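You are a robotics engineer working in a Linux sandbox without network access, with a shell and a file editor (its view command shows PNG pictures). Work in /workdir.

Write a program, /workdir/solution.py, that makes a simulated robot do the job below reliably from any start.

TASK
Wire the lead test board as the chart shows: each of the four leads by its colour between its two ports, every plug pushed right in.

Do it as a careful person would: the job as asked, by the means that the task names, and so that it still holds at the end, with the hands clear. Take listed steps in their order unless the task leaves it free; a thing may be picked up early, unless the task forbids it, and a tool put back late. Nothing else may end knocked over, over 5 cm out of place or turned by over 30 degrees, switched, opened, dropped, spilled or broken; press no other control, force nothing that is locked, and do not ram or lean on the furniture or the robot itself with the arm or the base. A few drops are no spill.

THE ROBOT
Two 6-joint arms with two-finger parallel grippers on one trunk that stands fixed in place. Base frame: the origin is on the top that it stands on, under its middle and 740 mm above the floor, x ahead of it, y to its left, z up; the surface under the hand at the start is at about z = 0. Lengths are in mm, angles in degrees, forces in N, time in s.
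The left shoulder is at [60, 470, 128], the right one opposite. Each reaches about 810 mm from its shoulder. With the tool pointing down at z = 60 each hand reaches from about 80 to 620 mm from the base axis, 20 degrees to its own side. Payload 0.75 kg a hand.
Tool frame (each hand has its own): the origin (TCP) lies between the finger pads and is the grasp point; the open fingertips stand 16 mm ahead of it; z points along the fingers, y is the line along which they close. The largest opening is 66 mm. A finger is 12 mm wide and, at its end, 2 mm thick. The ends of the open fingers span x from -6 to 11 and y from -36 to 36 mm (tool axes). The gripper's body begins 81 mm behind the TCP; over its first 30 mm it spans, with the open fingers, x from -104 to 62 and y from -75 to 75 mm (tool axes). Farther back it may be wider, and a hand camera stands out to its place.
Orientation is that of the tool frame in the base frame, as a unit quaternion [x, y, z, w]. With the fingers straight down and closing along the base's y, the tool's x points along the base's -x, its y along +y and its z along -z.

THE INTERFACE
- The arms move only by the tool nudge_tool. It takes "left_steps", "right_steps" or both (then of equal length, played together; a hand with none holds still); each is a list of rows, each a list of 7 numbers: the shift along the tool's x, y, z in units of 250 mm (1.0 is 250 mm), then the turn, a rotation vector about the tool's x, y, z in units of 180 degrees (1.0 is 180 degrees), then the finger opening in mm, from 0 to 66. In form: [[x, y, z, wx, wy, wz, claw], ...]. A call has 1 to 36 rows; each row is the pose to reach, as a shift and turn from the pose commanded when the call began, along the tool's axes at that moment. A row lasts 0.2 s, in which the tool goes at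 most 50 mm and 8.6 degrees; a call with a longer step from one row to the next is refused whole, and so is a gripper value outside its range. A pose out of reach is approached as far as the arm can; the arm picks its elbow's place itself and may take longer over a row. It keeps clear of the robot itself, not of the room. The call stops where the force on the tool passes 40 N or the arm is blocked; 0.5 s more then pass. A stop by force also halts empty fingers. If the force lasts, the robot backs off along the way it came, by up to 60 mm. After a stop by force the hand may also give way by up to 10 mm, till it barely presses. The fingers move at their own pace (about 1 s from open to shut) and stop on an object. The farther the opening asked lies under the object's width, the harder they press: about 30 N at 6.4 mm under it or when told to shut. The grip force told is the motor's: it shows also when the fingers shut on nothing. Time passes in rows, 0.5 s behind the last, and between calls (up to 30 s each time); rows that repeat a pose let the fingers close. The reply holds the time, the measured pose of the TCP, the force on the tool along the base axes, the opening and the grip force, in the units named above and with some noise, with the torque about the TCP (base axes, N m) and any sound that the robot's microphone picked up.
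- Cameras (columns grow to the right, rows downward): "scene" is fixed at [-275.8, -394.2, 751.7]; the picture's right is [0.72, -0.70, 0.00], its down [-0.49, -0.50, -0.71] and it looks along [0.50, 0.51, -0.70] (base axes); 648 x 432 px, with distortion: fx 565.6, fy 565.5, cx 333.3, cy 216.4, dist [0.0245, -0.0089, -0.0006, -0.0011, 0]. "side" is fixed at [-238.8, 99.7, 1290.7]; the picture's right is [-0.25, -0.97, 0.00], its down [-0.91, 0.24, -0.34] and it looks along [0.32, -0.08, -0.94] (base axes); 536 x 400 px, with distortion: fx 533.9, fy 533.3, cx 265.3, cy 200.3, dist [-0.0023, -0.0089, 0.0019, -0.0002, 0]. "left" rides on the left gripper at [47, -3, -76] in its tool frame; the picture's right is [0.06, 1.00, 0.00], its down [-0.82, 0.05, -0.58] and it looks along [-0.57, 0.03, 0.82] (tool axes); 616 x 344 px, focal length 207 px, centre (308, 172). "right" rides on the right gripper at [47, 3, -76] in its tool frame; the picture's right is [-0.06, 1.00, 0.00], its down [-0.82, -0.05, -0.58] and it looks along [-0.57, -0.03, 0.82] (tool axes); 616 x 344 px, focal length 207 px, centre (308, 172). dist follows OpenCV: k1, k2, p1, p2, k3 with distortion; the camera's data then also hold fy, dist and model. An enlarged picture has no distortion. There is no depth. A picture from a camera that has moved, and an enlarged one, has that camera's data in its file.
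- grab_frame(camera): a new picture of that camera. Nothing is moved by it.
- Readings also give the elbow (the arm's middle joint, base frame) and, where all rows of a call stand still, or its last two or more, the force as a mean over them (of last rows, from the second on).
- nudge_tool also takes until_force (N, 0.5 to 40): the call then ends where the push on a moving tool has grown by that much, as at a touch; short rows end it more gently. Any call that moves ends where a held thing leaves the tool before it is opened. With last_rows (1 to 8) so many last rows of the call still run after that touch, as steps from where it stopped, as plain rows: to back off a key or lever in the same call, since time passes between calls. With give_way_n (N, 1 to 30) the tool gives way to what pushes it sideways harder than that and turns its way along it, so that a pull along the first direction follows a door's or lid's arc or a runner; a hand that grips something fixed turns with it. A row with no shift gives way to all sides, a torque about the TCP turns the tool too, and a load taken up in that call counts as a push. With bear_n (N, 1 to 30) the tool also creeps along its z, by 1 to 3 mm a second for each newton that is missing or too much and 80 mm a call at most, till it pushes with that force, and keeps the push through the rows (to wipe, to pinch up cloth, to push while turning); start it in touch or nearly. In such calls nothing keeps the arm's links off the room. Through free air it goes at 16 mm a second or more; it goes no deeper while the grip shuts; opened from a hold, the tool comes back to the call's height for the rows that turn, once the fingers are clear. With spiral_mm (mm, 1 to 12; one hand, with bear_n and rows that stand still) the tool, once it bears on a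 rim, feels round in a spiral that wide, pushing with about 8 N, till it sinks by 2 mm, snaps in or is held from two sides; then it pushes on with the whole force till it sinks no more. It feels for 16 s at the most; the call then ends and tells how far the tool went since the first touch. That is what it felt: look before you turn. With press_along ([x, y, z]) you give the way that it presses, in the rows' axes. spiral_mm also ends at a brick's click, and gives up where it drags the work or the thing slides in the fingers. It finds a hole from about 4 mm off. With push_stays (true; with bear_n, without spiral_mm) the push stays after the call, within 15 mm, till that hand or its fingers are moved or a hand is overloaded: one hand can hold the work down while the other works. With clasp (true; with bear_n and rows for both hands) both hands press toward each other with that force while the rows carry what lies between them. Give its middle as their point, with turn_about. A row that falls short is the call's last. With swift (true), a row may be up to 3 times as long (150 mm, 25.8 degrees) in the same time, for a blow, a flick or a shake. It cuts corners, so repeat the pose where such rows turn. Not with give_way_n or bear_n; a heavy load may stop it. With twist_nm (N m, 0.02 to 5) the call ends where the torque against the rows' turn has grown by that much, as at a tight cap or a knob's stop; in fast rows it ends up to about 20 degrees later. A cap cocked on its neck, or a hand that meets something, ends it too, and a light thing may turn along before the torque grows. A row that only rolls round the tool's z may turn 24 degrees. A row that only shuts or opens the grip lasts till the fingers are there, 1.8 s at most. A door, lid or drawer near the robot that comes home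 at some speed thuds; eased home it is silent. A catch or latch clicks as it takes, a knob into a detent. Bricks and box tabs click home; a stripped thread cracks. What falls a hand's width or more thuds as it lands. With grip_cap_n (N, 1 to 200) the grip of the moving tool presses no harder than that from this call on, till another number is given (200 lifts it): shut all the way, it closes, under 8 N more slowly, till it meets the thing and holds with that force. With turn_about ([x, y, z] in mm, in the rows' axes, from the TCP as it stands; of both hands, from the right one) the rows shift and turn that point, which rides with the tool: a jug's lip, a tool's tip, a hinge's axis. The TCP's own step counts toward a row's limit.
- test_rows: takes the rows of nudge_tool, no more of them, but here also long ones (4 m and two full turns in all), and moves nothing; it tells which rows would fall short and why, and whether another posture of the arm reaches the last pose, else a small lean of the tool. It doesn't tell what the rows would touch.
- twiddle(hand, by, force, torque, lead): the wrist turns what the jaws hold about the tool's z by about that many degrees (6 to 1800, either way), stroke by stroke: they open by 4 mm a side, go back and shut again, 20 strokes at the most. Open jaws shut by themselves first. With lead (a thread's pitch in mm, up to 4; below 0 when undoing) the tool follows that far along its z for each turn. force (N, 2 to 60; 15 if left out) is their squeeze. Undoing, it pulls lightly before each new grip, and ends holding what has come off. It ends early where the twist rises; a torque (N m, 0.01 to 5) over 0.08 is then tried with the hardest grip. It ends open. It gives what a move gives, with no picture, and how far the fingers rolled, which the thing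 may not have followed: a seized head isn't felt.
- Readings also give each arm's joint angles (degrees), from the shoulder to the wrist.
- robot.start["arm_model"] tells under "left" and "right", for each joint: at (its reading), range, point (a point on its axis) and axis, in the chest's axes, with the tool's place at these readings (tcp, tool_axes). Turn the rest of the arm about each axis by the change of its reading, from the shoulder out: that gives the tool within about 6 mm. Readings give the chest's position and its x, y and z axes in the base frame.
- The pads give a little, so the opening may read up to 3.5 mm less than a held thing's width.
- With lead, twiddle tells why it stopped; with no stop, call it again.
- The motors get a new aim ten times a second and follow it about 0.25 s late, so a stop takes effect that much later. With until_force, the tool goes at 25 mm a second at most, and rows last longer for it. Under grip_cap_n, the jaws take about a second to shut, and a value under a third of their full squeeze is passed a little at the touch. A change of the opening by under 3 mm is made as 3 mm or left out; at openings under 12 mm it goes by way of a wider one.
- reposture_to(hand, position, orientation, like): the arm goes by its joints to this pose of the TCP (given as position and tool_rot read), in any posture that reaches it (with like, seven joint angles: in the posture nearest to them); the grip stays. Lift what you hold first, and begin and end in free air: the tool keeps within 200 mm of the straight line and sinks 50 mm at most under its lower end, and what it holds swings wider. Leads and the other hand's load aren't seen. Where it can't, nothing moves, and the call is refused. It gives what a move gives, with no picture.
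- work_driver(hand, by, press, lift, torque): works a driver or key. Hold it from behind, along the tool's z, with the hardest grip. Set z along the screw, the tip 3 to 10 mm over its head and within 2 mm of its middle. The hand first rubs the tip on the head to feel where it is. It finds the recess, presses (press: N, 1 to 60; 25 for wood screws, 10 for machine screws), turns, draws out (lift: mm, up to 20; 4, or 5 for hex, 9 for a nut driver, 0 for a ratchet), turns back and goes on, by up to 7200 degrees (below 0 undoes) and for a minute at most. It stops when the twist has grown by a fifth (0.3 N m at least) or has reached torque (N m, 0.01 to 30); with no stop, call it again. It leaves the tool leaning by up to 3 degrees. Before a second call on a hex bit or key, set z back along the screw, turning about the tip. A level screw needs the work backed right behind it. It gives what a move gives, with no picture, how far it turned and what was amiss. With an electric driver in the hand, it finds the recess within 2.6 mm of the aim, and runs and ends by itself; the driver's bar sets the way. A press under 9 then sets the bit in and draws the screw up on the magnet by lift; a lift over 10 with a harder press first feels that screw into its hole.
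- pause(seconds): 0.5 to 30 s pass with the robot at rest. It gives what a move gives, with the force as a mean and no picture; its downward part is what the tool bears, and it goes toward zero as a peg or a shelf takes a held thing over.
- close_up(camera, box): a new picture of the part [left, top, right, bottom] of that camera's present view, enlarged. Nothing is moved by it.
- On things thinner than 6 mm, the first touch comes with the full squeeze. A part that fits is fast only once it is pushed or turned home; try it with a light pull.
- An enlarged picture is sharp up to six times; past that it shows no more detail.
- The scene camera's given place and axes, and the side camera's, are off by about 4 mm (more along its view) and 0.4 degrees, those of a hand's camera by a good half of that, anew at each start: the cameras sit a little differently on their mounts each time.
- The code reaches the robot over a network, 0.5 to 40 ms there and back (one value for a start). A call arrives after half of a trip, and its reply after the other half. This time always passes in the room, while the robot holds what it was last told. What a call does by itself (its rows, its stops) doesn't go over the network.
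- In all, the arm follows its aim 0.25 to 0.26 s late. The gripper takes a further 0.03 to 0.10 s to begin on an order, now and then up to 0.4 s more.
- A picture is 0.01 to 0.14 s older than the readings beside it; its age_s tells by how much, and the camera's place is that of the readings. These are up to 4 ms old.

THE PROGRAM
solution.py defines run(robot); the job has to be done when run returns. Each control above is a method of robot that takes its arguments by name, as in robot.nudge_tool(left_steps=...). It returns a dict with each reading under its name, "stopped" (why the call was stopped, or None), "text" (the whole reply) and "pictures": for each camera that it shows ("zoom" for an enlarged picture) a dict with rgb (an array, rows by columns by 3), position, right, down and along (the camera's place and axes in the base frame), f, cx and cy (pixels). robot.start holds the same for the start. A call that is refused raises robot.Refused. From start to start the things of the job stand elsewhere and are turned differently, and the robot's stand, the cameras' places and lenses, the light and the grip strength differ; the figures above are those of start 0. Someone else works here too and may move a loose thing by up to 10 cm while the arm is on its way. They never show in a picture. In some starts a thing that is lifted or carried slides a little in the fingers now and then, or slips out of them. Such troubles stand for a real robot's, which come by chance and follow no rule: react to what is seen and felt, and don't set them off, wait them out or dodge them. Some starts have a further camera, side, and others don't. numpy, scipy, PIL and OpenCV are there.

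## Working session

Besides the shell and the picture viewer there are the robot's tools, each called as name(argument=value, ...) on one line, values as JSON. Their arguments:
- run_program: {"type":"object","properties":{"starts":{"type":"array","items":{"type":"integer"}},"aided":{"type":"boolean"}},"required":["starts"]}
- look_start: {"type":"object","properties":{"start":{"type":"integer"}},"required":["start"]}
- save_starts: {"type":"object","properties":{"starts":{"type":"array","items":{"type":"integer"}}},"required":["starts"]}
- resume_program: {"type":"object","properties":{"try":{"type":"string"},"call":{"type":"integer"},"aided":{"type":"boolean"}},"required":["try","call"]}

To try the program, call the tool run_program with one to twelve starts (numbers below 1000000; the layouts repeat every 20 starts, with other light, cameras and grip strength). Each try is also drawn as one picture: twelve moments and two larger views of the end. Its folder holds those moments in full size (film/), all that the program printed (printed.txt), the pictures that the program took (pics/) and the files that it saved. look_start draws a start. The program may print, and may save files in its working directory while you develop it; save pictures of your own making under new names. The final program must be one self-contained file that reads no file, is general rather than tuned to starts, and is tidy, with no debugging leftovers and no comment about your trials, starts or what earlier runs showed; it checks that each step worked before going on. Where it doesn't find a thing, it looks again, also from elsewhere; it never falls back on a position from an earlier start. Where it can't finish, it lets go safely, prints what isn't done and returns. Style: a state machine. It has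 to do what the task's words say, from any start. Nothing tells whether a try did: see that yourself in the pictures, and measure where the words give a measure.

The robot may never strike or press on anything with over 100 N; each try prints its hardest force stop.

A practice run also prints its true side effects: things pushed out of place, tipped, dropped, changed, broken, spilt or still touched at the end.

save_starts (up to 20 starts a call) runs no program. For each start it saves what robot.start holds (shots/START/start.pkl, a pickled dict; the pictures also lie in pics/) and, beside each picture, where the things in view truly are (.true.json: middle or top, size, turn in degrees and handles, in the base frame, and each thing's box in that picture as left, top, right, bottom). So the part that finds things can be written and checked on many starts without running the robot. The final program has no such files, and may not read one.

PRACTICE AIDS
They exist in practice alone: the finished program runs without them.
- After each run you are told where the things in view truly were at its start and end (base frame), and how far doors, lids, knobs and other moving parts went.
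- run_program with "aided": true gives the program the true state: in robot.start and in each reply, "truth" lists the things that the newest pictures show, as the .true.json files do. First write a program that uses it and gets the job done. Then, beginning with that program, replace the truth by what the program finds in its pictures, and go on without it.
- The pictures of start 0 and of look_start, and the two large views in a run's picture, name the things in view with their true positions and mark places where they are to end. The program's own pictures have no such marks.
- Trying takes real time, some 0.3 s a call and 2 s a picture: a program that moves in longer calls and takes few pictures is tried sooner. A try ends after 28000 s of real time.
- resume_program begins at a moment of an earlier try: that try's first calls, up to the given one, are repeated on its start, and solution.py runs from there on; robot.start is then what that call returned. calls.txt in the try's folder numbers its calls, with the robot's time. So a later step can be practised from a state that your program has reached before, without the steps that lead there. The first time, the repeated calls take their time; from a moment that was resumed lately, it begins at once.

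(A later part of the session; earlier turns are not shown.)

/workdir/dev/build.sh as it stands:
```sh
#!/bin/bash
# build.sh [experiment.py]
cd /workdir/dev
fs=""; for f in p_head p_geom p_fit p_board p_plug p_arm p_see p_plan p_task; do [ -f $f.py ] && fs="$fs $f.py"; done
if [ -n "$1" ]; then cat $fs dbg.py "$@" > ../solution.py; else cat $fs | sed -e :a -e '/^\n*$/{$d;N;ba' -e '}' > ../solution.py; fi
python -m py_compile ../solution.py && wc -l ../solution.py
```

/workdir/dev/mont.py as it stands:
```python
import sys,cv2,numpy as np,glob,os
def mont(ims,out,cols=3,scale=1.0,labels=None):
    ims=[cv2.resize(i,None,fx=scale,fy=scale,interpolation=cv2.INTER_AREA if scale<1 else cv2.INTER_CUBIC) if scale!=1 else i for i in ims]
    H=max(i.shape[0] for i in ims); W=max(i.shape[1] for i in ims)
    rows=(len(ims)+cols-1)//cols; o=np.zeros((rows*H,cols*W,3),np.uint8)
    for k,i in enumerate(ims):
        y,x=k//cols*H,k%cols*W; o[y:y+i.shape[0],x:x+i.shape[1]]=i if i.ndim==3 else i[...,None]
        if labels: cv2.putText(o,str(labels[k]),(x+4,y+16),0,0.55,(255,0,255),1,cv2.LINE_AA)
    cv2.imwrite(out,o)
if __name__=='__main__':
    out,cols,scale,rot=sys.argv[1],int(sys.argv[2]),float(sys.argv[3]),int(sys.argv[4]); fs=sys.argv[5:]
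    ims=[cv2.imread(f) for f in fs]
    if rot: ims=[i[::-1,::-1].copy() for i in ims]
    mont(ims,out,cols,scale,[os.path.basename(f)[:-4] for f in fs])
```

```bash
cd /workdir/dev; cat p_arm.py
```

```text
# ---------------------------------------------------------------- one arm with its camera
# Hand frame: the tool frame as the camera sees the fingers.

JOINT_AXES = (2, 1, 1, 0, 1, 0)
LAST_LINK_TO_TOOL = np.array([[0, 0, 1.0], [0, 1, 0], [-1, 0, 0]])
DOWN = np.diag([-1.0, 1, -1])
FINGER_END, FINGER_NEAR, FINGER_FAR = 16.0, 8.2, -1.8       # corners of a fingertip in the hand frame
FINGER_BULGE = np.array([[18, 23, -31], [29.5, 22, -48], [29.5, 25, -52],
                         [26, 27.5, -55.5], [21, 27.5, -60], [16, 29, -73]])
FINGERTIP = np.array([FINGER_NEAR, 0, FINGER_END])
FINGER_BALLS = np.array([[FINGER_NEAR, 1, 15, 1], [FINGER_FAR, 1, 15, 1], [10, 8, -5, 3], [-8, 4, -5, 2],
                         [15, 18, -31, 4], [-15, 9, -30, 3], [24, 22, -55, 5], [-17, 20, -55, 5]])
BODY_BALLS = np.array([[15, 71, -80.5, 4.5], [-15, 71, -80.5, 4.5], [15, 61, -80.5, 4.5], [-15, 61, -80.5, 4.5],
                       [12, 66, -89, 9], [-12, 66, -89, 9], [17, 40, -89, 9], [-17, 40, -89, 9], [-21, 12, -89, 9],
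                       [-88, 12, -122, 17], [-60, 12, -122, 17], [-30, 12, -122, 17], [50, 10, -88, 18],
                       [0, 0, -135, 42], [0, 0, -180, 42], [45, 0, -130, 25]])
FULL_OPENING, TRAVEL_HEIGHTS = 66.0, (85, 115, 145)
JOINT_STIFFNESS = 1000 * np.array([150, 170, 230, 54, 80, 10.0])        # N mm for each radian
POSE_NOISE = spread(0.25, 0.08) ** 2


def finger_corners(opening, side):
    """Up the far edge, the tip's far and near corner, its outer corner, up the outer edge, and the knuckle."""
    corners = np.array([[-14.4, 3.45, -20], [FINGER_FAR, 0, FINGER_END], [FINGER_NEAR, 0, FINGER_END],
                        [FINGER_NEAR, 1.7, FINGER_END], [12.4, 11.0, -5], [12.9, 12.2, -7.5]])
    return (corners + [0, opening / 2, 0]) * [1, side, 1]


def finger_outline(opening):
    parts = []
    for side in (1, -1):
        far_up, far, near, outer, outer_up, _ = finger_corners(opening, side)
        parts += [(line_points(near, far, 10)[1:-1], far - near, [0, -side, 0], DARK, 0.05),
                  (line_points(far, far_up, 17)[1:], far_up - far, [0, -side, 0], DARK, 0.05),
                  (line_points(outer, outer_up, 17)[1:], outer_up - outer, [0.8, 0, 0.6], DARK, 0.05)]
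    return Outline(parts)


def hand_balls(hand, opening):
    """The middles and radii of balls that fill out the hand at this pose."""
    half = np.vstack([FINGER_BALLS + [0, opening / 2, 0, 0], BODY_BALLS])
    balls = np.vstack([half, half * [1, -1, 1, 1]])
    return apply(hand, balls[:, :3]), balls[:, 3]


def gap_to_boxes(points, radii, boxes):
    low, high = np.array(boxes, float).transpose(1, 0, 2)[:, :, None]
    return (np.linalg.norm(np.maximum(np.maximum(low - points, points - high), 0), axis=-1) - radii).min()


def hand_rotation(yaw, tilt):
    """Fingers down, leaning by `tilt` toward the heading `yaw`; the camera looks the same way."""
    return rot(2, yaw) @ rot(1, -tilt) @ DOWN


def hand_pose(x, y, z, yaw, tilt):
    """A pose of the hand on the board; the angles are in degrees."""
    return frame((x, y, z), hand_rotation(math.radians(yaw), math.radians(tilt)))


class Arm:
    """Knows where its camera truly is on the board, and moves frames that ride with that camera.

    The readings are corrected by a model (joint offsets, their drift with posture, the camera's
    mount, the board's place) that is refitted to every picture of the board. The commands lead the
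    aim by the sag and the friction band of each joint.
    """

    def __init__(self, rig, side, share):
        self.rig, self.side, self.share, self.board = rig, side, share, rig.board
        self.sign = 1 if side == "left" else -1
        start = rig.robot.start
        points, tcp = np.array(start["arm_model"][side]["point"]), start["arm_model"][side]["tcp"]
        self.shoulder = points[1] + start["chest position"]
        upper, fore, hand = np.linalg.norm(np.diff([*points[[1, 3, 5]], tcp], axis=0), axis=1)
        self.links = (0, upper, fore, 0, 0, hand)
        tool = self.read_pose(start)
        self.mount = inv(tool) @ Picture(start["pictures"][side]).pose
        self.hand = inv(self.mount)                     # the hand in the camera's frame
        self.joints = self.solve(tool)
        self.home = self.solve(frame((self.board[0, 3] - 40, 100 * self.sign, 50), hand_rotation(0, 0.3)))
        self.slack = np.zeros(6)                        # where each command lies in its friction band, -1 to 1
        self.command = self.joints + self.lead(self.joints, self.slack)
        self.opening, self.width = FULL_OPENING, start[f"{side}_gripper_width"]

    # -- kinematics

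    def read_pose(self, reply):
        return frame(reply[f"{self.side}_position"], Rotation.from_quat(reply[f"{self.side}_tool_rot"]).as_matrix())

    def chain(self, joints):
        """The tool's pose and each joint's twist, in the base frame."""
        rotation, position, points, axes = np.eye(3), self.shoulder, [], []
        for angle, axis, length in zip(joints, JOINT_AXES, self.links):
            points.append(position)
            axes.append(rotation[:, axis])
            rotation = rotation @ rot(axis, angle)
            position = position + rotation[:, 0] * length
        return frame(position, rotation @ LAST_LINK_TO_TOOL), np.c_[np.cross(points, axes), axes].T

    def solve(self, tool):
        _, upper, fore, _, _, hand = self.links
        wrist = tool[:3, 3] - hand * tool[:3, 2] - self.shoulder
        elbow = math.acos(np.clip((wrist @ wrist - upper ** 2 - fore ** 2) / (2 * upper * fore), -1, 1))
        waist = math.atan2(wrist[1], wrist[0])
        rise = math.atan2(wrist[2], math.hypot(*wrist[:2]))
        shoulder = -rise - math.atan2(fore * math.sin(elbow), upper + fore * math.cos(elbow))
        rest = (rot(2, waist) @ rot(1, shoulder + elbow)).T @ tool[:3, :3] @ LAST_LINK_TO_TOOL.T
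        return np.array([waist, shoulder, elbow, math.atan2(rest[1, 0], -rest[2, 0]),
                         math.acos(np.clip(rest[0, 0], -1, 1)), math.atan2(rest[0, 1], rest[0, 2])])

    @staticmethod
    def margin(joints):
        """Degrees to the nearest end of the joint ranges that the arm works well in."""
        _, shoulder, elbow, roll, bend, spin = np.degrees(joints)
        return min(-11 - shoulder, elbow - 16, 155 - elbow, 110 - abs(roll), bend - 18, 123 - bend, 168 - abs(spin))

    # -- where the camera truly is

    @property
    def error(self):
        return self.rig.error[self.share]

    def offsets(self, joints):
        return self.error[:6] + self.error[6:42].reshape(6, 6) @ (joints - self.home)

    def board_in_base(self):
        return self.board @ small(self.error[48:])

    def camera(self, joints=None, with_gain=False):
        """The camera in the board frame; `with_gain` adds how the model's errors move it."""
        joints = self.joints if joints is None else joints
        tool, twists = self.chain(joints + self.offsets(joints))
        in_base = tool @ self.mount @ small(self.error[42:48])
        pose = inv(self.board_in_base()) @ in_base
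        if not with_gain:
            return pose
        twists = adjoint(inv(in_base)) @ twists
        return pose, np.c_[twists, np.kron(twists, joints - self.home), np.eye(6), -adjoint(inv(pose))]

    def joints_for(self, pose, part):
        """The readings at which `part` (given in the camera's frame) has this pose on the board."""
        in_base = self.board_in_base() @ pose @ inv(part)
        true = self.solve(in_base @ inv(self.mount @ small(self.error[42:48])))
        return true - self.offsets(true - self.offsets(true))

    def where(self, part):
        return self.camera() @ part

    def camera_spread(self):
        gain = self.camera(with_gain=True)[1]
        return root(2 * gain @ self.rig.doubt[self.share, self.share] @ gain.T + 4 * POSE_NOISE)

    # -- pictures

    def picture(self, around=None, zoom=1.0, mask_fingers=True):
        """A picture of the hand's camera; with `zoom`, enlarged round a point given in the camera's frame."""
        if zoom == 1:
            data = self.rig.robot.grab_frame(camera=self.side)["pictures"][self.side]
        else:
            lens = self.rig.robot.start["pictures"][self.side]
            size = np.array(lens["rgb"].shape[1::-1])
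            half = size / zoom / 2
            middle = np.clip(around[:2] / max(around[2], 1) * lens["f"] + [lens["cx"], lens["cy"]], half, size - half)
            box = np.r_[middle - half, middle + half].tolist()
            data = self.rig.robot.close_up(camera=self.side, box=box)["pictures"]["zoom"]
        picture = Picture(data)
        if mask_fingers:
            self.mask_fingers(picture)
        return picture

    def mask_fingers(self, picture):
        for side in (1, -1):
            far_up, far, near, outer, _, knuckle = finger_corners(self.width, side)
            bulge = (FINGER_BULGE + [0, self.width / 2, 0]) * [1, side, 1]
            pixels = picture.project(apply(self.hand, [far + 2.1 * (far_up - far), far, near, outer, knuckle, *bulge]))
            cv2.fillPoly(picture.hidden, [np.rint(pixels).astype(np.int32)], 255)

    def see_board(self, pictures, least=25):
        """Fits the board to the pictures and learns from it, also if it has slid a little.

        Gives True if that worked, None if the pictures look away from it, and False if it isn't where it was.
        """
        pose, own = inv(self.camera()), self.camera_spread()
        fit = Fit(pictures, board_outline, pose, own)
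        if len(fit.good) < 2 * least:
            return None
        if fit.support < 0.75 or fit.surprise > 3.5:
            loose = Fit(pictures, board_outline, pose, np.c_[own, adjoint(pose) @ spread((8, 8, 0), (0, 0, 1.5))])
            if loose.matched > (0.9 if fit.surprise > 3.5 else 1.15) * fit.matched and loose.support > 0.7:
                self.rig.loosen(8, 1.5)
                fit = loose
        if fit.support < 0.55 or fit.surprise > 6:
            return False
        self.rig.learn(self, fit)
        return True

    def see_fingers(self):
        """Measures where the open fingers stand in the camera's frame."""
        picture = self.picture(apply(self.hand, [3, 0, 8]), 3.0, mask_fingers=False)
        fit = Fit([picture], lambda *_: finger_outline(self.width), self.hand, spread(2.5, (0.05, 0.05, 0.35)))
        if fit.support < 0.75:
            return False
        self.hand = fit.pose
        return True

    # -- motion

    def lead(self, joints, slack):
        """How far the command must lie ahead of each joint, for gravity and for friction."""
        tool, twists = self.chain(joints)
        lever = -(twists[2] + np.cross(twists[3:].T, tool[:3, 3])[:, 2]) / 500
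        fore = self.links[2] * math.cos(joints[1] + joints[2]) / 500
        shoulder, elbow = (lever[1] + fore + self.links[1] * math.cos(joints[1]) / 500) / 2, (lever[2] + fore) / 2
        sag = [0, 0.17 - 1.57 * shoulder, 0.4 - 1.36 * elbow, -1.08 * lever[3], 0.08 - 0.92 * lever[4], 0]
        band = [0.16, 0.3 + 0.83 * shoulder, 0.42, 0.13, 0.19, 0.17]
        return np.radians(sag + slack * np.array(band))

    def note(self, reply, command=None, touching=False):
        """Takes in a reading. In free air, and after a stop, the command is reckoned anew from the joints."""
        joints, command = self.solve(self.read_pose(reply)), self.command if command is None else command
        band = self.lead(joints, 1) - self.lead(joints, 0)
        moved, slack = joints - self.joints, (command - joints - self.lead(joints, 0)) / band
        slid = (np.abs(moved) > np.radians(0.12)) & (moved * slack > 0) & (np.abs(command - self.command) > 1e-6)
        self.slack = np.zeros(6) if reply["stopped"] else np.where(slid, np.sign(moved), np.clip(slack, -1, 1))
        self.joints, self.width = joints, reply[f"{self.side}_gripper_width"]
        self.command = command if touching and not reply["stopped"] else joints + self.lead(joints, self.slack)

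    def course(self, goals, part, pace):
        """Joint readings along straight lines through the goals; headings turn the way that the wrist allows."""
        here, path = self.where(part), [self.joints]
        board = self.board_in_base()
        for goal in goals:
            turns = []
            for pose in (here, goal):
                hand = board[:3, :3] @ pose[:3, :3] @ part[:3, :3].T @ self.hand[:3, :3]
                outward = apply(board, pose[:3, 3]) - self.shoulder
                bearing = math.atan2(outward[1], outward[0])
                turns.append(bearing + wrap(math.atan2(-hand[0, 1], hand[1, 1]) - bearing))
            turn = turns[1] - turns[0]
            rest = step_of(frame(rotation=here[:3, :3].T @ rot(2, -turn) @ goal[:3, :3]))
            shift = goal[:3, 3] - here[:3, 3]
            count = math.ceil(max(np.linalg.norm(shift), 230 * (abs(turn) + np.linalg.norm(rest)), 0.01) / pace)
            for share in np.arange(1, count + 1) / count:
                rotation = rot(2, share * turn) @ here[:3, :3] @ small(share * rest)[:3, :3]
                path.append(self.joints_for(frame(here[:3, 3] + share * shift, rotation), part))
            here = goal

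    def send(self, commands, opening=None, touching=False):
        """Sends joint commands as rows of tool steps; False if the robot stopped the move."""
        self.opening = self.opening if opening is None else min(opening, FULL_OPENING)
        steps, last = [], self.command
        for command in commands:
            step = step_of(inv(self.chain(last)[0]) @ self.chain(command)[0])
            count = math.ceil(max(np.linalg.norm(step[:3]) / 44, np.degrees(np.linalg.norm(step[3:])) / 7.8, 1e-3))
            steps += [last + (command - last) * share for share in np.arange(1, count + 1) / count]
            last = command
        for first in range(0, len(steps), 36):
            chunk, origin = steps[first:first + 36], inv(self.chain(self.command)[0])
            rows = [[*(step_of(origin @ self.chain(step)[0]) / ([250] * 3 + [np.pi] * 3)).tolist(), float(self.opening)]
                    for step in chunk]
            reply = self.rig.robot.nudge_tool(**{f"{self.side}_steps": rows})
            self.rig.note(reply, self, chunk[-1], touching)
            if reply["stopped"]:
                return False
        return True

    def move(self, goals, part, pace=22.0, opening=None):
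        """Carries `part` through the goals at `pace` mm a row; tells whether it got there."""
        path, commands, slack = self.course(goals, part, pace), [], self.slack
        for index in range(1, len(path)):
            way = path[min(index + 1, len(path) - 1)] - path[max(index - 3, 0)]
            slack = np.where(np.abs(way) > np.radians(0.05), np.sign(way), slack)
            commands.append(path[index] + self.lead(path[index], slack))
        return self.send(commands + commands[-1:], opening) and distance(self.where(part), goals[-1]) < 12

    def room_along(self, goals, part, opening):
        """The least gap between the hand and the devices or the chart on the way through these goals."""
        hands = [self.camera(joints) @ self.hand for joints in self.course(goals, part, 15)[1:]]
        return min(gap_to_boxes(*hand_balls(hand, max(self.width, opening or 0)), FIXTURES) for hand in hands)

    def travel(self, goal, part, opening=None):
        """Goes up clear of the plugs and cords, across, and down to the goal; higher, if a device is in the way."""
        ends = self.where(part), goal
        routes = [[lifted(pose, height - pose[2, 3]) for pose in ends if pose[2, 3] < height] + [goal]
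                  for height in TRAVEL_HEIGHTS]
        route = max(routes, key=lambda route: min(round(self.room_along(route, part, opening)), 3))
        arrived = self.move(route, part, 22 if 6 < self.width < 22 else 32, opening)
        return arrived or (not self.rig.reply["stopped"] and self.move([goal], part))

    def lower(self, goal):
        """Brings the hand slowly down to the goal; False if something under the fingers keeps it above."""
        for allowance in (5.0, 2.5, 2.5):
            self.move([goal], self.hand, pace=3.5)
            here = self.where(self.hand)
            if self.rig.reply["stopped"] or here[2, 3] > goal[2, 3] + allowance:
                return False
            if distance(here, goal) < 1.6:
                break
        return True

    def press(self, goal, part, force):
        """Goes to the goal in one stroke, and winds the soft joints up to bear there with this force (board axes)."""
        path = self.course([goal], part, 4.0)
        way = path[-1] - path[0]
        slack = np.sign(way) * (np.abs(way) > np.radians(0.05))
        commands = [joints + self.lead(joints, slack) for joints in path]
        tool, twists = self.chain(path[-1])
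        force = self.board[:3, :3] @ force
        wrench = np.r_[force, np.cross((tool @ self.mount @ part)[:3, 3], force)]
        last = commands[-1] + twists.T @ wrench / JOINT_STIFFNESS
        commands = [self.command] + commands[1:-1]
        return self.send(commands[1:] + [(commands[-1] + last) / 2, last], touching=True)

    def grip(self, opening):
        return self.send([self.command] * 6, opening, touching=True)

    @property
    def force(self):
        return np.array(self.rig.reply[f"{self.side}_force"])


class Rig:
    """The robot with its two arms and the error model of their readings."""

    def __init__(self, robot, board):
        self.robot, self.reply, self.board = robot, robot.start, board
        self.snapped = False                            # a plug was heard to snap in
        each = np.r_[np.radians([2.0] * 6 + [0.35] * 36), np.diag(spread(2.2, 0.3)), np.diag(spread(2, 0.25))]
        self.error, self.doubt, self.sightings = np.zeros(108), np.diag(np.tile(each, 2) ** 2), []
        self.loosen(8, 0.7)
        self.arms = [Arm(self, "left", slice(0, 54)), Arm(self, "right", slice(54, 108))]

    def loosen(self, shift, turn, step=np.zeros(6)):
        """Allows for the board having slid by `step`, give or take `shift` mm and `turn` degrees."""
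        both = np.vstack([np.zeros((48, 6)), np.eye(6)] * 2)
        slide = both @ spread((shift, shift, 0), (0, 0, turn))
        self.error, self.doubt = self.error + both @ step, self.doubt + slide @ slide.T
        self.prior, self.sightings = (self.error, np.linalg.inv(self.doubt)), []

    def learn(self, arm, fit):
        """Refits the error model to all sightings since the board last slid, this one included."""
        information = fit.information @ np.linalg.inv(np.eye(6) + POSE_NOISE @ fit.information)
        self.sightings.append([arm, arm.joints, fit.pose, information, 1.0])
        for _ in range(2):
            normal, pull = self.prior[1].copy(), self.prior[1] @ (self.prior[0] - self.error)
            for sighting in self.sightings:
                arm, joints, seen, information, trust = sighting
                pose, gain = arm.camera(joints, with_gain=True)
                miss = -step_of(seen @ pose)
                normal[arm.share, arm.share] += trust * gain.T @ information @ gain
                pull[arm.share] += trust * gain.T @ information @ miss
                if sighting is not self.sightings[-1]:
                    sighting[4] = 1 / (1 + miss @ information @ miss / 25)
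            self.doubt = np.linalg.inv(normal)
            self.error = self.error + self.doubt @ pull

    def note(self, reply, mover=None, command=None, touching=False):
        self.reply, self.snapped = reply, (self.snapped or "snap" in reply["text"]) and "pop" not in reply["text"]
        for arm in self.arms:
            arm.note(reply, *((command, touching) if arm is mover else (None, True)))

    def other(self, arm):
        return self.arms[arm is self.arms[0]]
```

```bash
cd /workdir/dev; cat pv.py; ls ../runs/033_start504/pics | tr '\n' ' ' | cut -c1-3000 | tail -c 1200; sed -n '338,350p' ../runs/033_start504/calls.txt; ls ../runs/033_start504 ../runs/033_start504/film
```

```text
import sys,glob,os,cv2
from mont import mont
def picmap(run):
    calls=[int(l.split()[0]) for l in open(run+'/calls.txt') if l.split() and l.split()[0].isdigit() and ('grab_frame' in l or 'close_up' in l)]
    pics=sorted([p for p in glob.glob(run+'/pics/*.png') if not os.path.basename(p).startswith('000_')],key=lambda p:int(os.path.basename(p).split('_')[0]))
    return dict(zip(calls,pics)),len(calls),len(pics)
if __name__=='__main__':
    run=glob.glob('/workdir/runs/'+sys.argv[1]+'*')[0]; cols=int(sys.argv[2]); scale=float(sys.argv[3]); m,a,b=picmap(run)
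    if a!=b: print('calls',a,'pics',b)
    ims=[];lab=[]
    for t in sys.argv[4:]:
        if t.isdigit():
            k=min(m,key=lambda c:abs(c-int(t))); ims.append(cv2.imread(m[k])); lab.append(f'{k} '+os.path.basename(m[k]))
        else:
            f=sorted(glob.glob(run+'/'+t+'*'))[0]; ims.append(cv2.imread(f)); lab.append(os.path.basename(f))
    ims=[cv2.resize(i,(616,round(616*i.shape[0]/i.shape[1]))) if i.shape[1]!=616 else i for i in ims]
    mont(ims,'/workdir/v/a.png',cols,scale,lab)
3_zoom.json 243_zoom.png 244_left.json 244_left.png 246_left.json 246_left.png 247_zoom.json 247_zoom.png 249_zoom.json 249_zoom.png 255_zoom.json 255_zoom.png 256_left.json 256_left.png 259_left.json 259_left.png 265_right.json 265_right.png 266_zoom.json 266_zoom.png 268_zoom.json 268_zoom.png 275_right.json 275_right.png 278_left.json 278_left.png 283_zoom.json 283_zoom.png 284_right.json 284_right.png 299_zoom.json 299_zoom.png 300_right.json 300_right.png 303_left.json 303_left.png 304_zoom.json 304_zoom.png 306_zoom.json 306_zoom.png 315_left.json 315_left.png 318_right.json 318_right.png 322_zoom.json 322_zoom.png 323_left.json 323_left.png 338_zoom.json 338_zoom.png 339_left.json 339_left.png 342_right.json 342_right.png 343_zoom.json 343_zoom.png 346_zoom.json 346_zoom.png 351_zoom.json 351_zoom.png 352_right.json 352_right.png 354_right.json 354_right.png 359_right.json 359_right.png 360_zoom.json 360_zoom.png 362_zoom.json 362_zoom.png 368_zoom.json 368_zoom.png 369_right.json 369_right.png 371_right.json 371_right.png 377_left.json 377_left.png 378_zoom.json 378_zoom.png 381_zoom.json 381_zoom.png 392_left.json 392_left.png 393_zoom.json 393_zoom.png 395_left.json 395_
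338 456.5 s close_up
339 459.9 s nudge_tool
340 462.0 s nudge_tool
341 463.1 s nudge_tool
342 464.1 s nudge_tool
343 466.2 s nudge_tool
344 467.8 s nudge_tool
345 469.8 s nudge_tool
346 471.9 s nudge_tool
347 473.9 s nudge_tool
348 476.2 s nudge_tool
349 476.3 s grab_frame
350 476.4 s close_up
../runs/033_start504:
c0029_CHOOSE.pkl
c0048_AIM.pkl
c0065_CHOOSE.pkl
c0083_AIM.pkl
c0102_CHOOSE.pkl
c0113_SET_DOWN.pkl
c0120_CHOOSE.pkl
c0140_AIM.pkl
c0167_CHOOSE.pkl
c0173_CHOOSE.pkl
c0190_AIM.pkl
c0210_CHOOSE.pkl
c0220_SET_DOWN.pkl
c0227_CHOOSE.pkl
c0244_AIM.pkl
c0262_CHOOSE.pkl
c0281_AIM.pkl
c0299_CHOOSE.pkl
c0309_SET_DOWN.pkl
c0316_CHOOSE.pkl
c0325_SET_DOWN.pkl
c0332_CHOOSE.pkl
c0345_SET_DOWN.pkl
c0347_CHOOSE.pkl
c0350_CHOOSE.pkl
c0370_AIM.pkl
c0391_CHOOSE.pkl
c0394_CHOOSE.pkl
c0405_SET_DOWN.pkl
c0412_CHOOSE.pkl
c0418_CHOOSE.pkl
c0437_AIM.pkl
c0476_CHOOSE.pkl
c0476_INSPECT.pkl
calls.txt
d0034_seen.jpg
d0050_held.jpg
d0065_port.jpg
d0070_seen.jpg
d0085_held.jpg
d0102_port.jpg
d0108_seen.jpg
d0114_held.jpg
d0126_seen.jpg
d0142_held.jpg
d0151_held.jpg
d0167_port.jpg
d0173_seen.jpg
d0179_seen.jpg
d0192_held.jpg
d0210_port.jpg
d0215_seen.jpg
d0221_held.jpg
d0233_seen.jpg
d0246_held.jpg
d0262_port.jpg
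d0268_seen.jpg
d0283_held.jpg
d0299_port.jpg
d0305_seen.jpg
d0310_held.jpg
d0321_seen.jpg
d0326_held.jpg
d0338_seen.jpg
d0355_seen.jpg
d0372_held.jpg
d0391_port.jpg
d0400_seen.jpg
d0406_held.jpg
d0418_seen.jpg
d0423_seen.jpg
d0439_held.jpg
d0452_held.jpg
d0476_port.jpg
d0479_port.jpg
d0482_port.jpg
d0486_port.jpg
d0489_port.jpg
film
film.png
log.txt
pics
printed.txt
solution.py
start.pkl

../runs/033_start504/film:
00_0s.png
01_19s.png
02_56s.png
03_79s.png
04_119s.png
05_149s.png
06_212s.png
07_266s.png
08_369s.png
09_456s.png
10_594s.png
11_655s.png
```

```bash
cd /workdir/dev; python pv.py 033_start504 3 0.8 335 336 338 349 350 355; grep "\[33[3-9]\]\|\[34[0-9]\]\|\[35[0-9]\]" ../runs/033_start504/log.txt | cut -c1-200
```

```text
[338]     measured red wide (-101,56,13) 53 m0.96
[338] == approach -> GRASP POWER PACK OUT A red wide (-101,56,13) 53 m0.96 left direct=True [-103.   53.   27.] z[ 0.21  0.27 -0.94] t=456.5
[342]     lower True [1.37 0.66 0.2 ]
[344] == grasp -> CARRY w 15.8 grip 33.0 t=467.8
[345]   robot: stopped in row 5 (left hand): the held thing left the tool; the commanded pose is now the measured one []
[345]     move short left [-79.25 -36.86  46.67]
[345] == carry -> SET_DOWN  t=469.8
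[347] == set_down -> CHOOSE red narrow (-120,125,13) 60 m0.70 t=473.9
[347] == choose -> SURVEY POWER PACK OUT A t=473.9
[350] == survey -> CHOOSE ['red narrow (-122,118,13) 74 m0.99', 'red wide (-89,74,13) 53 m0.97'] t=476.2
[350] == choose -> APPROACH POWER PACK OUT A red wide (-89,74,13) 53 m0.97 left direct=True [-91.  71.  27.] z[ 0.21  0.27 -0.94] t=476.2
[355]     measured red wide (-90,72,16) 53 p-2 r-1 m0.87
[355] == approach -> GRASP POWER PACK OUT A red wide (-90,72,16) 53 p-2 r-1 m0.87 left direct=True [-92.  69.  30.] z[ 0.19  0.25 -0.95] t=481.2
[359]     lower True [ 0.64 -1.21  1.63]
```

View /workdir/v/a.png

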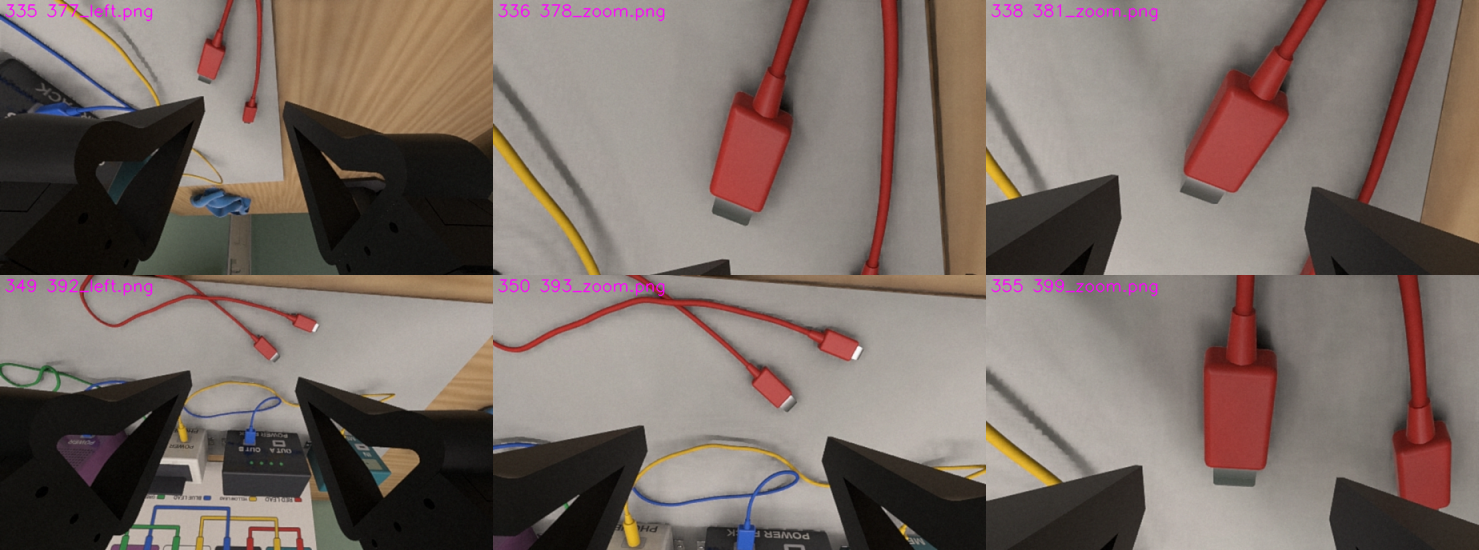

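```bash
cd /workdir/dev; ./build.sh; awk 'length>120' ../solution.py; python -m pyflakes ../solution.py 2>&1 | head; cat p_head.py p_plan.py
```

```text
1778 ../solution.py
python3.13: No module named pyflakes
"""Wires the lead test board as its chart shows.

The board, the plugs and the fingers are measured by fitting their outlines to pictures. One hand
holds the board down while the other pushes a plug home. A plug that its hand can't bring to the
port is set down within the other hand's reach. The class Job at the end is the state machine.
"""
import copy
import itertools
import math
from collections import Counter, namedtuple
from enum import Enum

import cv2
import numpy as np
from scipy.linalg import expm
from scipy.spatial.transform import Rotation

PIXEL_SHIFT = -0.5      # pixel centres lie at half numbers in the cameras' data


# ---------------------------------------------------------------- choosing poses for the hands

Grasp = namedtuple("Grasp", "arm hand width direct")    # direct: the plug can go on to its port in this grip
MAST_RADIUS = 50.0
GRASP_SHIFTS, GRASP_ROOMS = (0, -5, 3), (12, 8, 18)     # along the body, and to spare between the fingers
IMPOSSIBLE = 100


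def gap_to_plug(points, radii, plug):
    shape = SHAPES[plug.kind]
    box = (-shape.body, -shape.width / 2, -shape.height / 2), (shape.tip, shape.width / 2, shape.height / 2)
    return gap_to_boxes(apply(inv(plug.pose), points), radii, [box])


def gap_between(first, second):
    return (np.linalg.norm(first[0][:, None] - second[0], axis=-1) - first[1][:, None] - second[1]).min()


def gap_to_line(point, start, end):
    share = np.clip((point - start) @ (end - start) / max((end - start) @ (end - start), 1), 0, 1)
    return np.linalg.norm(start + share * (end - start) - point)


def lift_needed(hand, opening):
    """How far the hand must rise from this pose to keep clear of the ground."""
    points, radii = hand_balls(hand, opening)
    return max(0.0, (ground(points, 3) + 0.8 + radii - points[:, 2]).max())


def grasp_pose(shape, tilt, roll=0, shift=0, reverse=False):
    """The hand in a plug's frame, with the fingertips nearly down to its underside; angles in degrees."""
    rotation = hand_rotation(0, math.radians(tilt))
    centre = rolled(frame((-shape.body / 2, 0, 0), rot(2, np.pi * reverse)), roll)
    return centre @ frame([shift - 6, 0, 1 - shape.height / 2] - rotation @ FINGERTIP, rotation)


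def squared(shape, pose):
    """Where a plug, given in the hand's frame, comes to lie once the fingers have closed on it."""
    along = unit(pose[:3, 0] * [1, 0, 1])
    across = np.array([0, -np.sign(along[0]), 0])
    up = np.cross(along, across)
    twist = math.degrees(math.atan2(up @ pose[:3, 1], across @ pose[:3, 1]))
    centre = apply(pose, [-shape.body / 2, 0, 0]) * [1, 0, 1]
    square = frame(centre + along * shape.body / 2, np.column_stack([along, across, up]))
    return square if shape.round else rolled(square, (twist + 90 * round(twist / 90)) / 2)


class Layout:
    """What is known of the things on the board, and the choices of pose that follow from it."""

    def __init__(self, arms):
        self.arms = arms
        self.seated = set()                     # ports
        self.lying, self.mistaken = [], []      # plugs, and sightings that a close look didn't bear out
        self.cords = {colour: np.zeros(PLAN[0].shape, bool) for colour in COLOURS}

    def forget(self, plug):
        self.lying = [other for other in self.lying if other.colour != plug.colour or apart(other, plug) > 12]

    def add(self, plug):
        """Takes in a sighting, unless a much better one or a mistaken one is known from that place."""
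        known, mistaken = ([other.merit for other in plugs if other.colour == plug.colour and apart(other, plug) < 12]
                           for plugs in (self.lying, self.mistaken))
        if plug.merit > max([0.35, *(merit - 0.15 for merit in known), *(merit + 0.1 for merit in mistaken)]):
            self.forget(plug)
            self.lying.append(plug)

    def cover(self, pose, xs, ys):
        """The share of a grid of places round a plug on which a cord or a plug was seen."""
        cells = cells_of(apply(pose, [[x, y, 0] for x in xs for y in ys]))
        return np.any([cords[cells] for cords in self.cords.values()], axis=0).mean()

    def room_for(self, colour):
        """A map of the distance to the nearest lead of another colour on the board."""
        taken = np.any([self.cords[other] for other in COLOURS if other != colour], axis=0)
        taken &= ground(np.dstack(PLAN), -5) > 0
        return cv2.distanceTransform((~taken).astype(np.uint8), cv2.DIST_L2, 5)

    def strain(self, arm, hand, opening, without=None):
        """How awkward this pose of a hand is: 0 if easy, IMPOSSIBLE or more if out of reach or blocked."""
        points, radii = hand_balls(hand, opening)
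        plugs = [((28, port.y - 9, PORT_Z - 7), (FACE_X, port.y + 9, PORT_Z + 7)) for port in self.seated - {without}]
        mast = np.linalg.norm(apply(arm.board_in_base(), points)[:, :2], axis=1) - radii - MAST_RADIUS
        room = min(gap_to_boxes(points, radii, FIXTURES + plugs), mast.min())
        margin = arm.margin(arm.joints_for(hand, arm.hand))
        return min(max(0, 20 - margin), 40) ** 2 / 40 + 0.8 * max(0, 7 - room) + IMPOSSIBLE * (margin < 1 or room < 2)

    def strain_at_port(self, arm, port, in_hand):
        return self.strain(arm, seat(port) @ inv(in_hand), SHAPES[port.kind].width)

    def choose_grasp(self, plug, port, misses=0, detour=7):
        """The easiest grasp of a lying plug. `detour` is the cost of having to set it down again."""
        shape, base, best, least = SHAPES[plug.kind], upright(plug.pose), None, IMPOSSIBLE
        near = [other for other in self.lying if 12 < apart(other, plug) < 60 and other.merit > 0.6]
        for arm, reverse, shift, tilt, roll in itertools.product(
                self.arms, (False, True), GRASP_SHIFTS, (20, 14, 26, 6, 36, -4), (0, 7, -7, 14, -14, 23, -23)):
            twist = 0 if shape.round else roll_of(plug.pose) - (-roll if reverse else roll)
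            askew, width = abs((twist + 45) % 90 - 45), girth(shape, twist)
            cost = 10 * reverse + 0.4 * abs(shift - GRASP_SHIFTS[misses % 3]) + 0.15 * abs(tilt - 20)
            cost += 0.15 * abs(roll) + 0.45 * askew
            if cost >= least:
                continue
            hand, opening = base @ grasp_pose(shape, tilt, roll, shift, reverse), width + GRASP_ROOMS[misses % 3]
            lift = lift_needed(hand, opening)
            hand = hand @ frame((0, 0, lift / hand[2, 2]))
            cost += 0.3 * lift ** 2 + max(self.strain(arm, lifted(hand, height), opening) for height in (0, 60))
            sides = [side * (width / 2 + gap) for side in (1, -1) for gap in (3, 5, 7)]
            cost += 20 * self.cover(upright(hand @ frame(FINGERTIP)), np.arange(-11, 2, 2), sides)
            cost += sum(2 * max(0, 3 - gap_to_plug(*hand_balls(hand, opening), other)) for other in near)
            onward = IMPOSSIBLE
            if not reverse and abs(twist) < 7.5 and lift < 3.5:
                onward = self.strain_at_port(arm, port, squared(shape, inv(hand) @ plug.pose)) + 0.4 * askew
            if cost + min(onward, detour) < least:
                best, least = Grasp(arm, hand, width, onward < detour), cost + min(onward, detour)
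        return best

    def choose_set_down(self, arm, plug, in_hand, port):
        """A free place for the held plug from which a hand can take it on to its port."""
        shape, usual = SHAPES[plug.kind], grasp_pose(SHAPES[plug.kind], 20)
        taker = min(self.arms, key=lambda taker: self.strain_at_port(taker, port, inv(usual)))
        room, axis = self.room_for(plug.colour), line_points((-shape.body - 20, 0, 0), (shape.tip + 8, 0, 0), 10)
        here, behind = middle(plug)[:2], apply(plug.pose, [-100, 0, 0])[:2]
        plugs = [middle(other)[:2] for other in self.lying if other.merit > 0.6]
        best, least = None, IMPOSSIBLE
        for roll, x, y, yaw in itertools.product(
                (0, 20, -20, 45, -45), range(-120, 1, 20), range(-125, 126, 25), np.radians(range(-90, 91, 15))):
            turn = wrap(yaw - heading(plug.pose))
            cost = 0.5 * abs(roll) + 2 * abs(turn) + 0.01 * np.linalg.norm(here - (x, y))
            if cost >= least:
                continue
            pose = lying_pose(shape, x, y, yaw, roll)
            rear = apply(pose, [-70, 0, 0])[:2]
            for other in plugs:
                cord = min(gap_to_line(other, rear, pose[:2, 3]), gap_to_line(other, rear, behind))
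                cost += max(0, 60 - np.linalg.norm(other - (x, y))) + 0.2 * max(0, 30 - cord)
            cost += 0.012 * max(0, 50 - room[cells_of(apply(pose, axis))].min()) ** 2
            if cost < least:
                lift = lift_needed(pose @ inv(in_hand), arm.width + 10)
                pose = lifted(pose, lift)
                cost += 0.1 * lift ** 2 + self.strain(arm, pose @ inv(in_hand), arm.width + 14)
            if cost < least:
                sprung = [lying_pose(shape, x, y, yaw - share * np.clip(turn, -1, 1)) for share in (0, 0.4)]
                cost += min(max(self.strain(taker, place @ usual, shape.width + 14) for place in sprung), 40)
            if cost < least:
                best, least = pose, cost
        return best

    def choose_hold(self, arm, port, working):
        """A place on top of a housing for the closed fingertips, near the port but clear of the working hand."""
        best, least = None, IMPOSSIBLE
        for device, share, yaw, tilt in itertools.product(
                DEVICES, (-1, -0.5, 0, 0.5, 1), (0, 20, 40, 55), (20, 30, 40)):
            y, pad = device.y + share * (device.width / 2 - 22), 2 * (device.name == "PHONE DOCK")
            tip = hand_pose(FACE_X + 23, y, device.top + 1.5 + pad, -arm.sign * yaw, tilt)
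            hand, aside = tip @ frame(-FINGERTIP), arm.sign * (y - port.y)
            cost = 0.04 * aside + 0.02 * abs(yaw - 40) + 0.05 * tilt
            if aside > 165 and cost < least:
                cost += max(self.strain(arm, lifted(hand, height), 0) for height in (10, 35))
                gap = min(gap_between(hand_balls(frame(way) @ hand, 0), working) for way in ((0, 0, 0), (-70, 0, 35)))
                cost += 0.2 * max(0, 50 - gap) + IMPOSSIBLE * (gap < 20)
                if cost < least:
                    best, least = tip, cost
        return best
```

```bash
cd /workdir; grep -n "open(\|pickle\|truth\|imwrite\|TODO\|debug\|print(" solution.py; grep -n -i "#.*\(trial\|start \|run \|earlier\|tuned\)" solution.py
```

```text
1253:                print(f"{state.name} broke off: {error}")
1256:        print("Not done: " + ", ".join(left) if left else "All eight plugs are in as the chart shows.")
1432:        print("The test board wasn't found.")
1446:                print(f"The {arm.side} hand's camera doesn't make out the board.")
1471:        print("The chart couldn't be read.")
```

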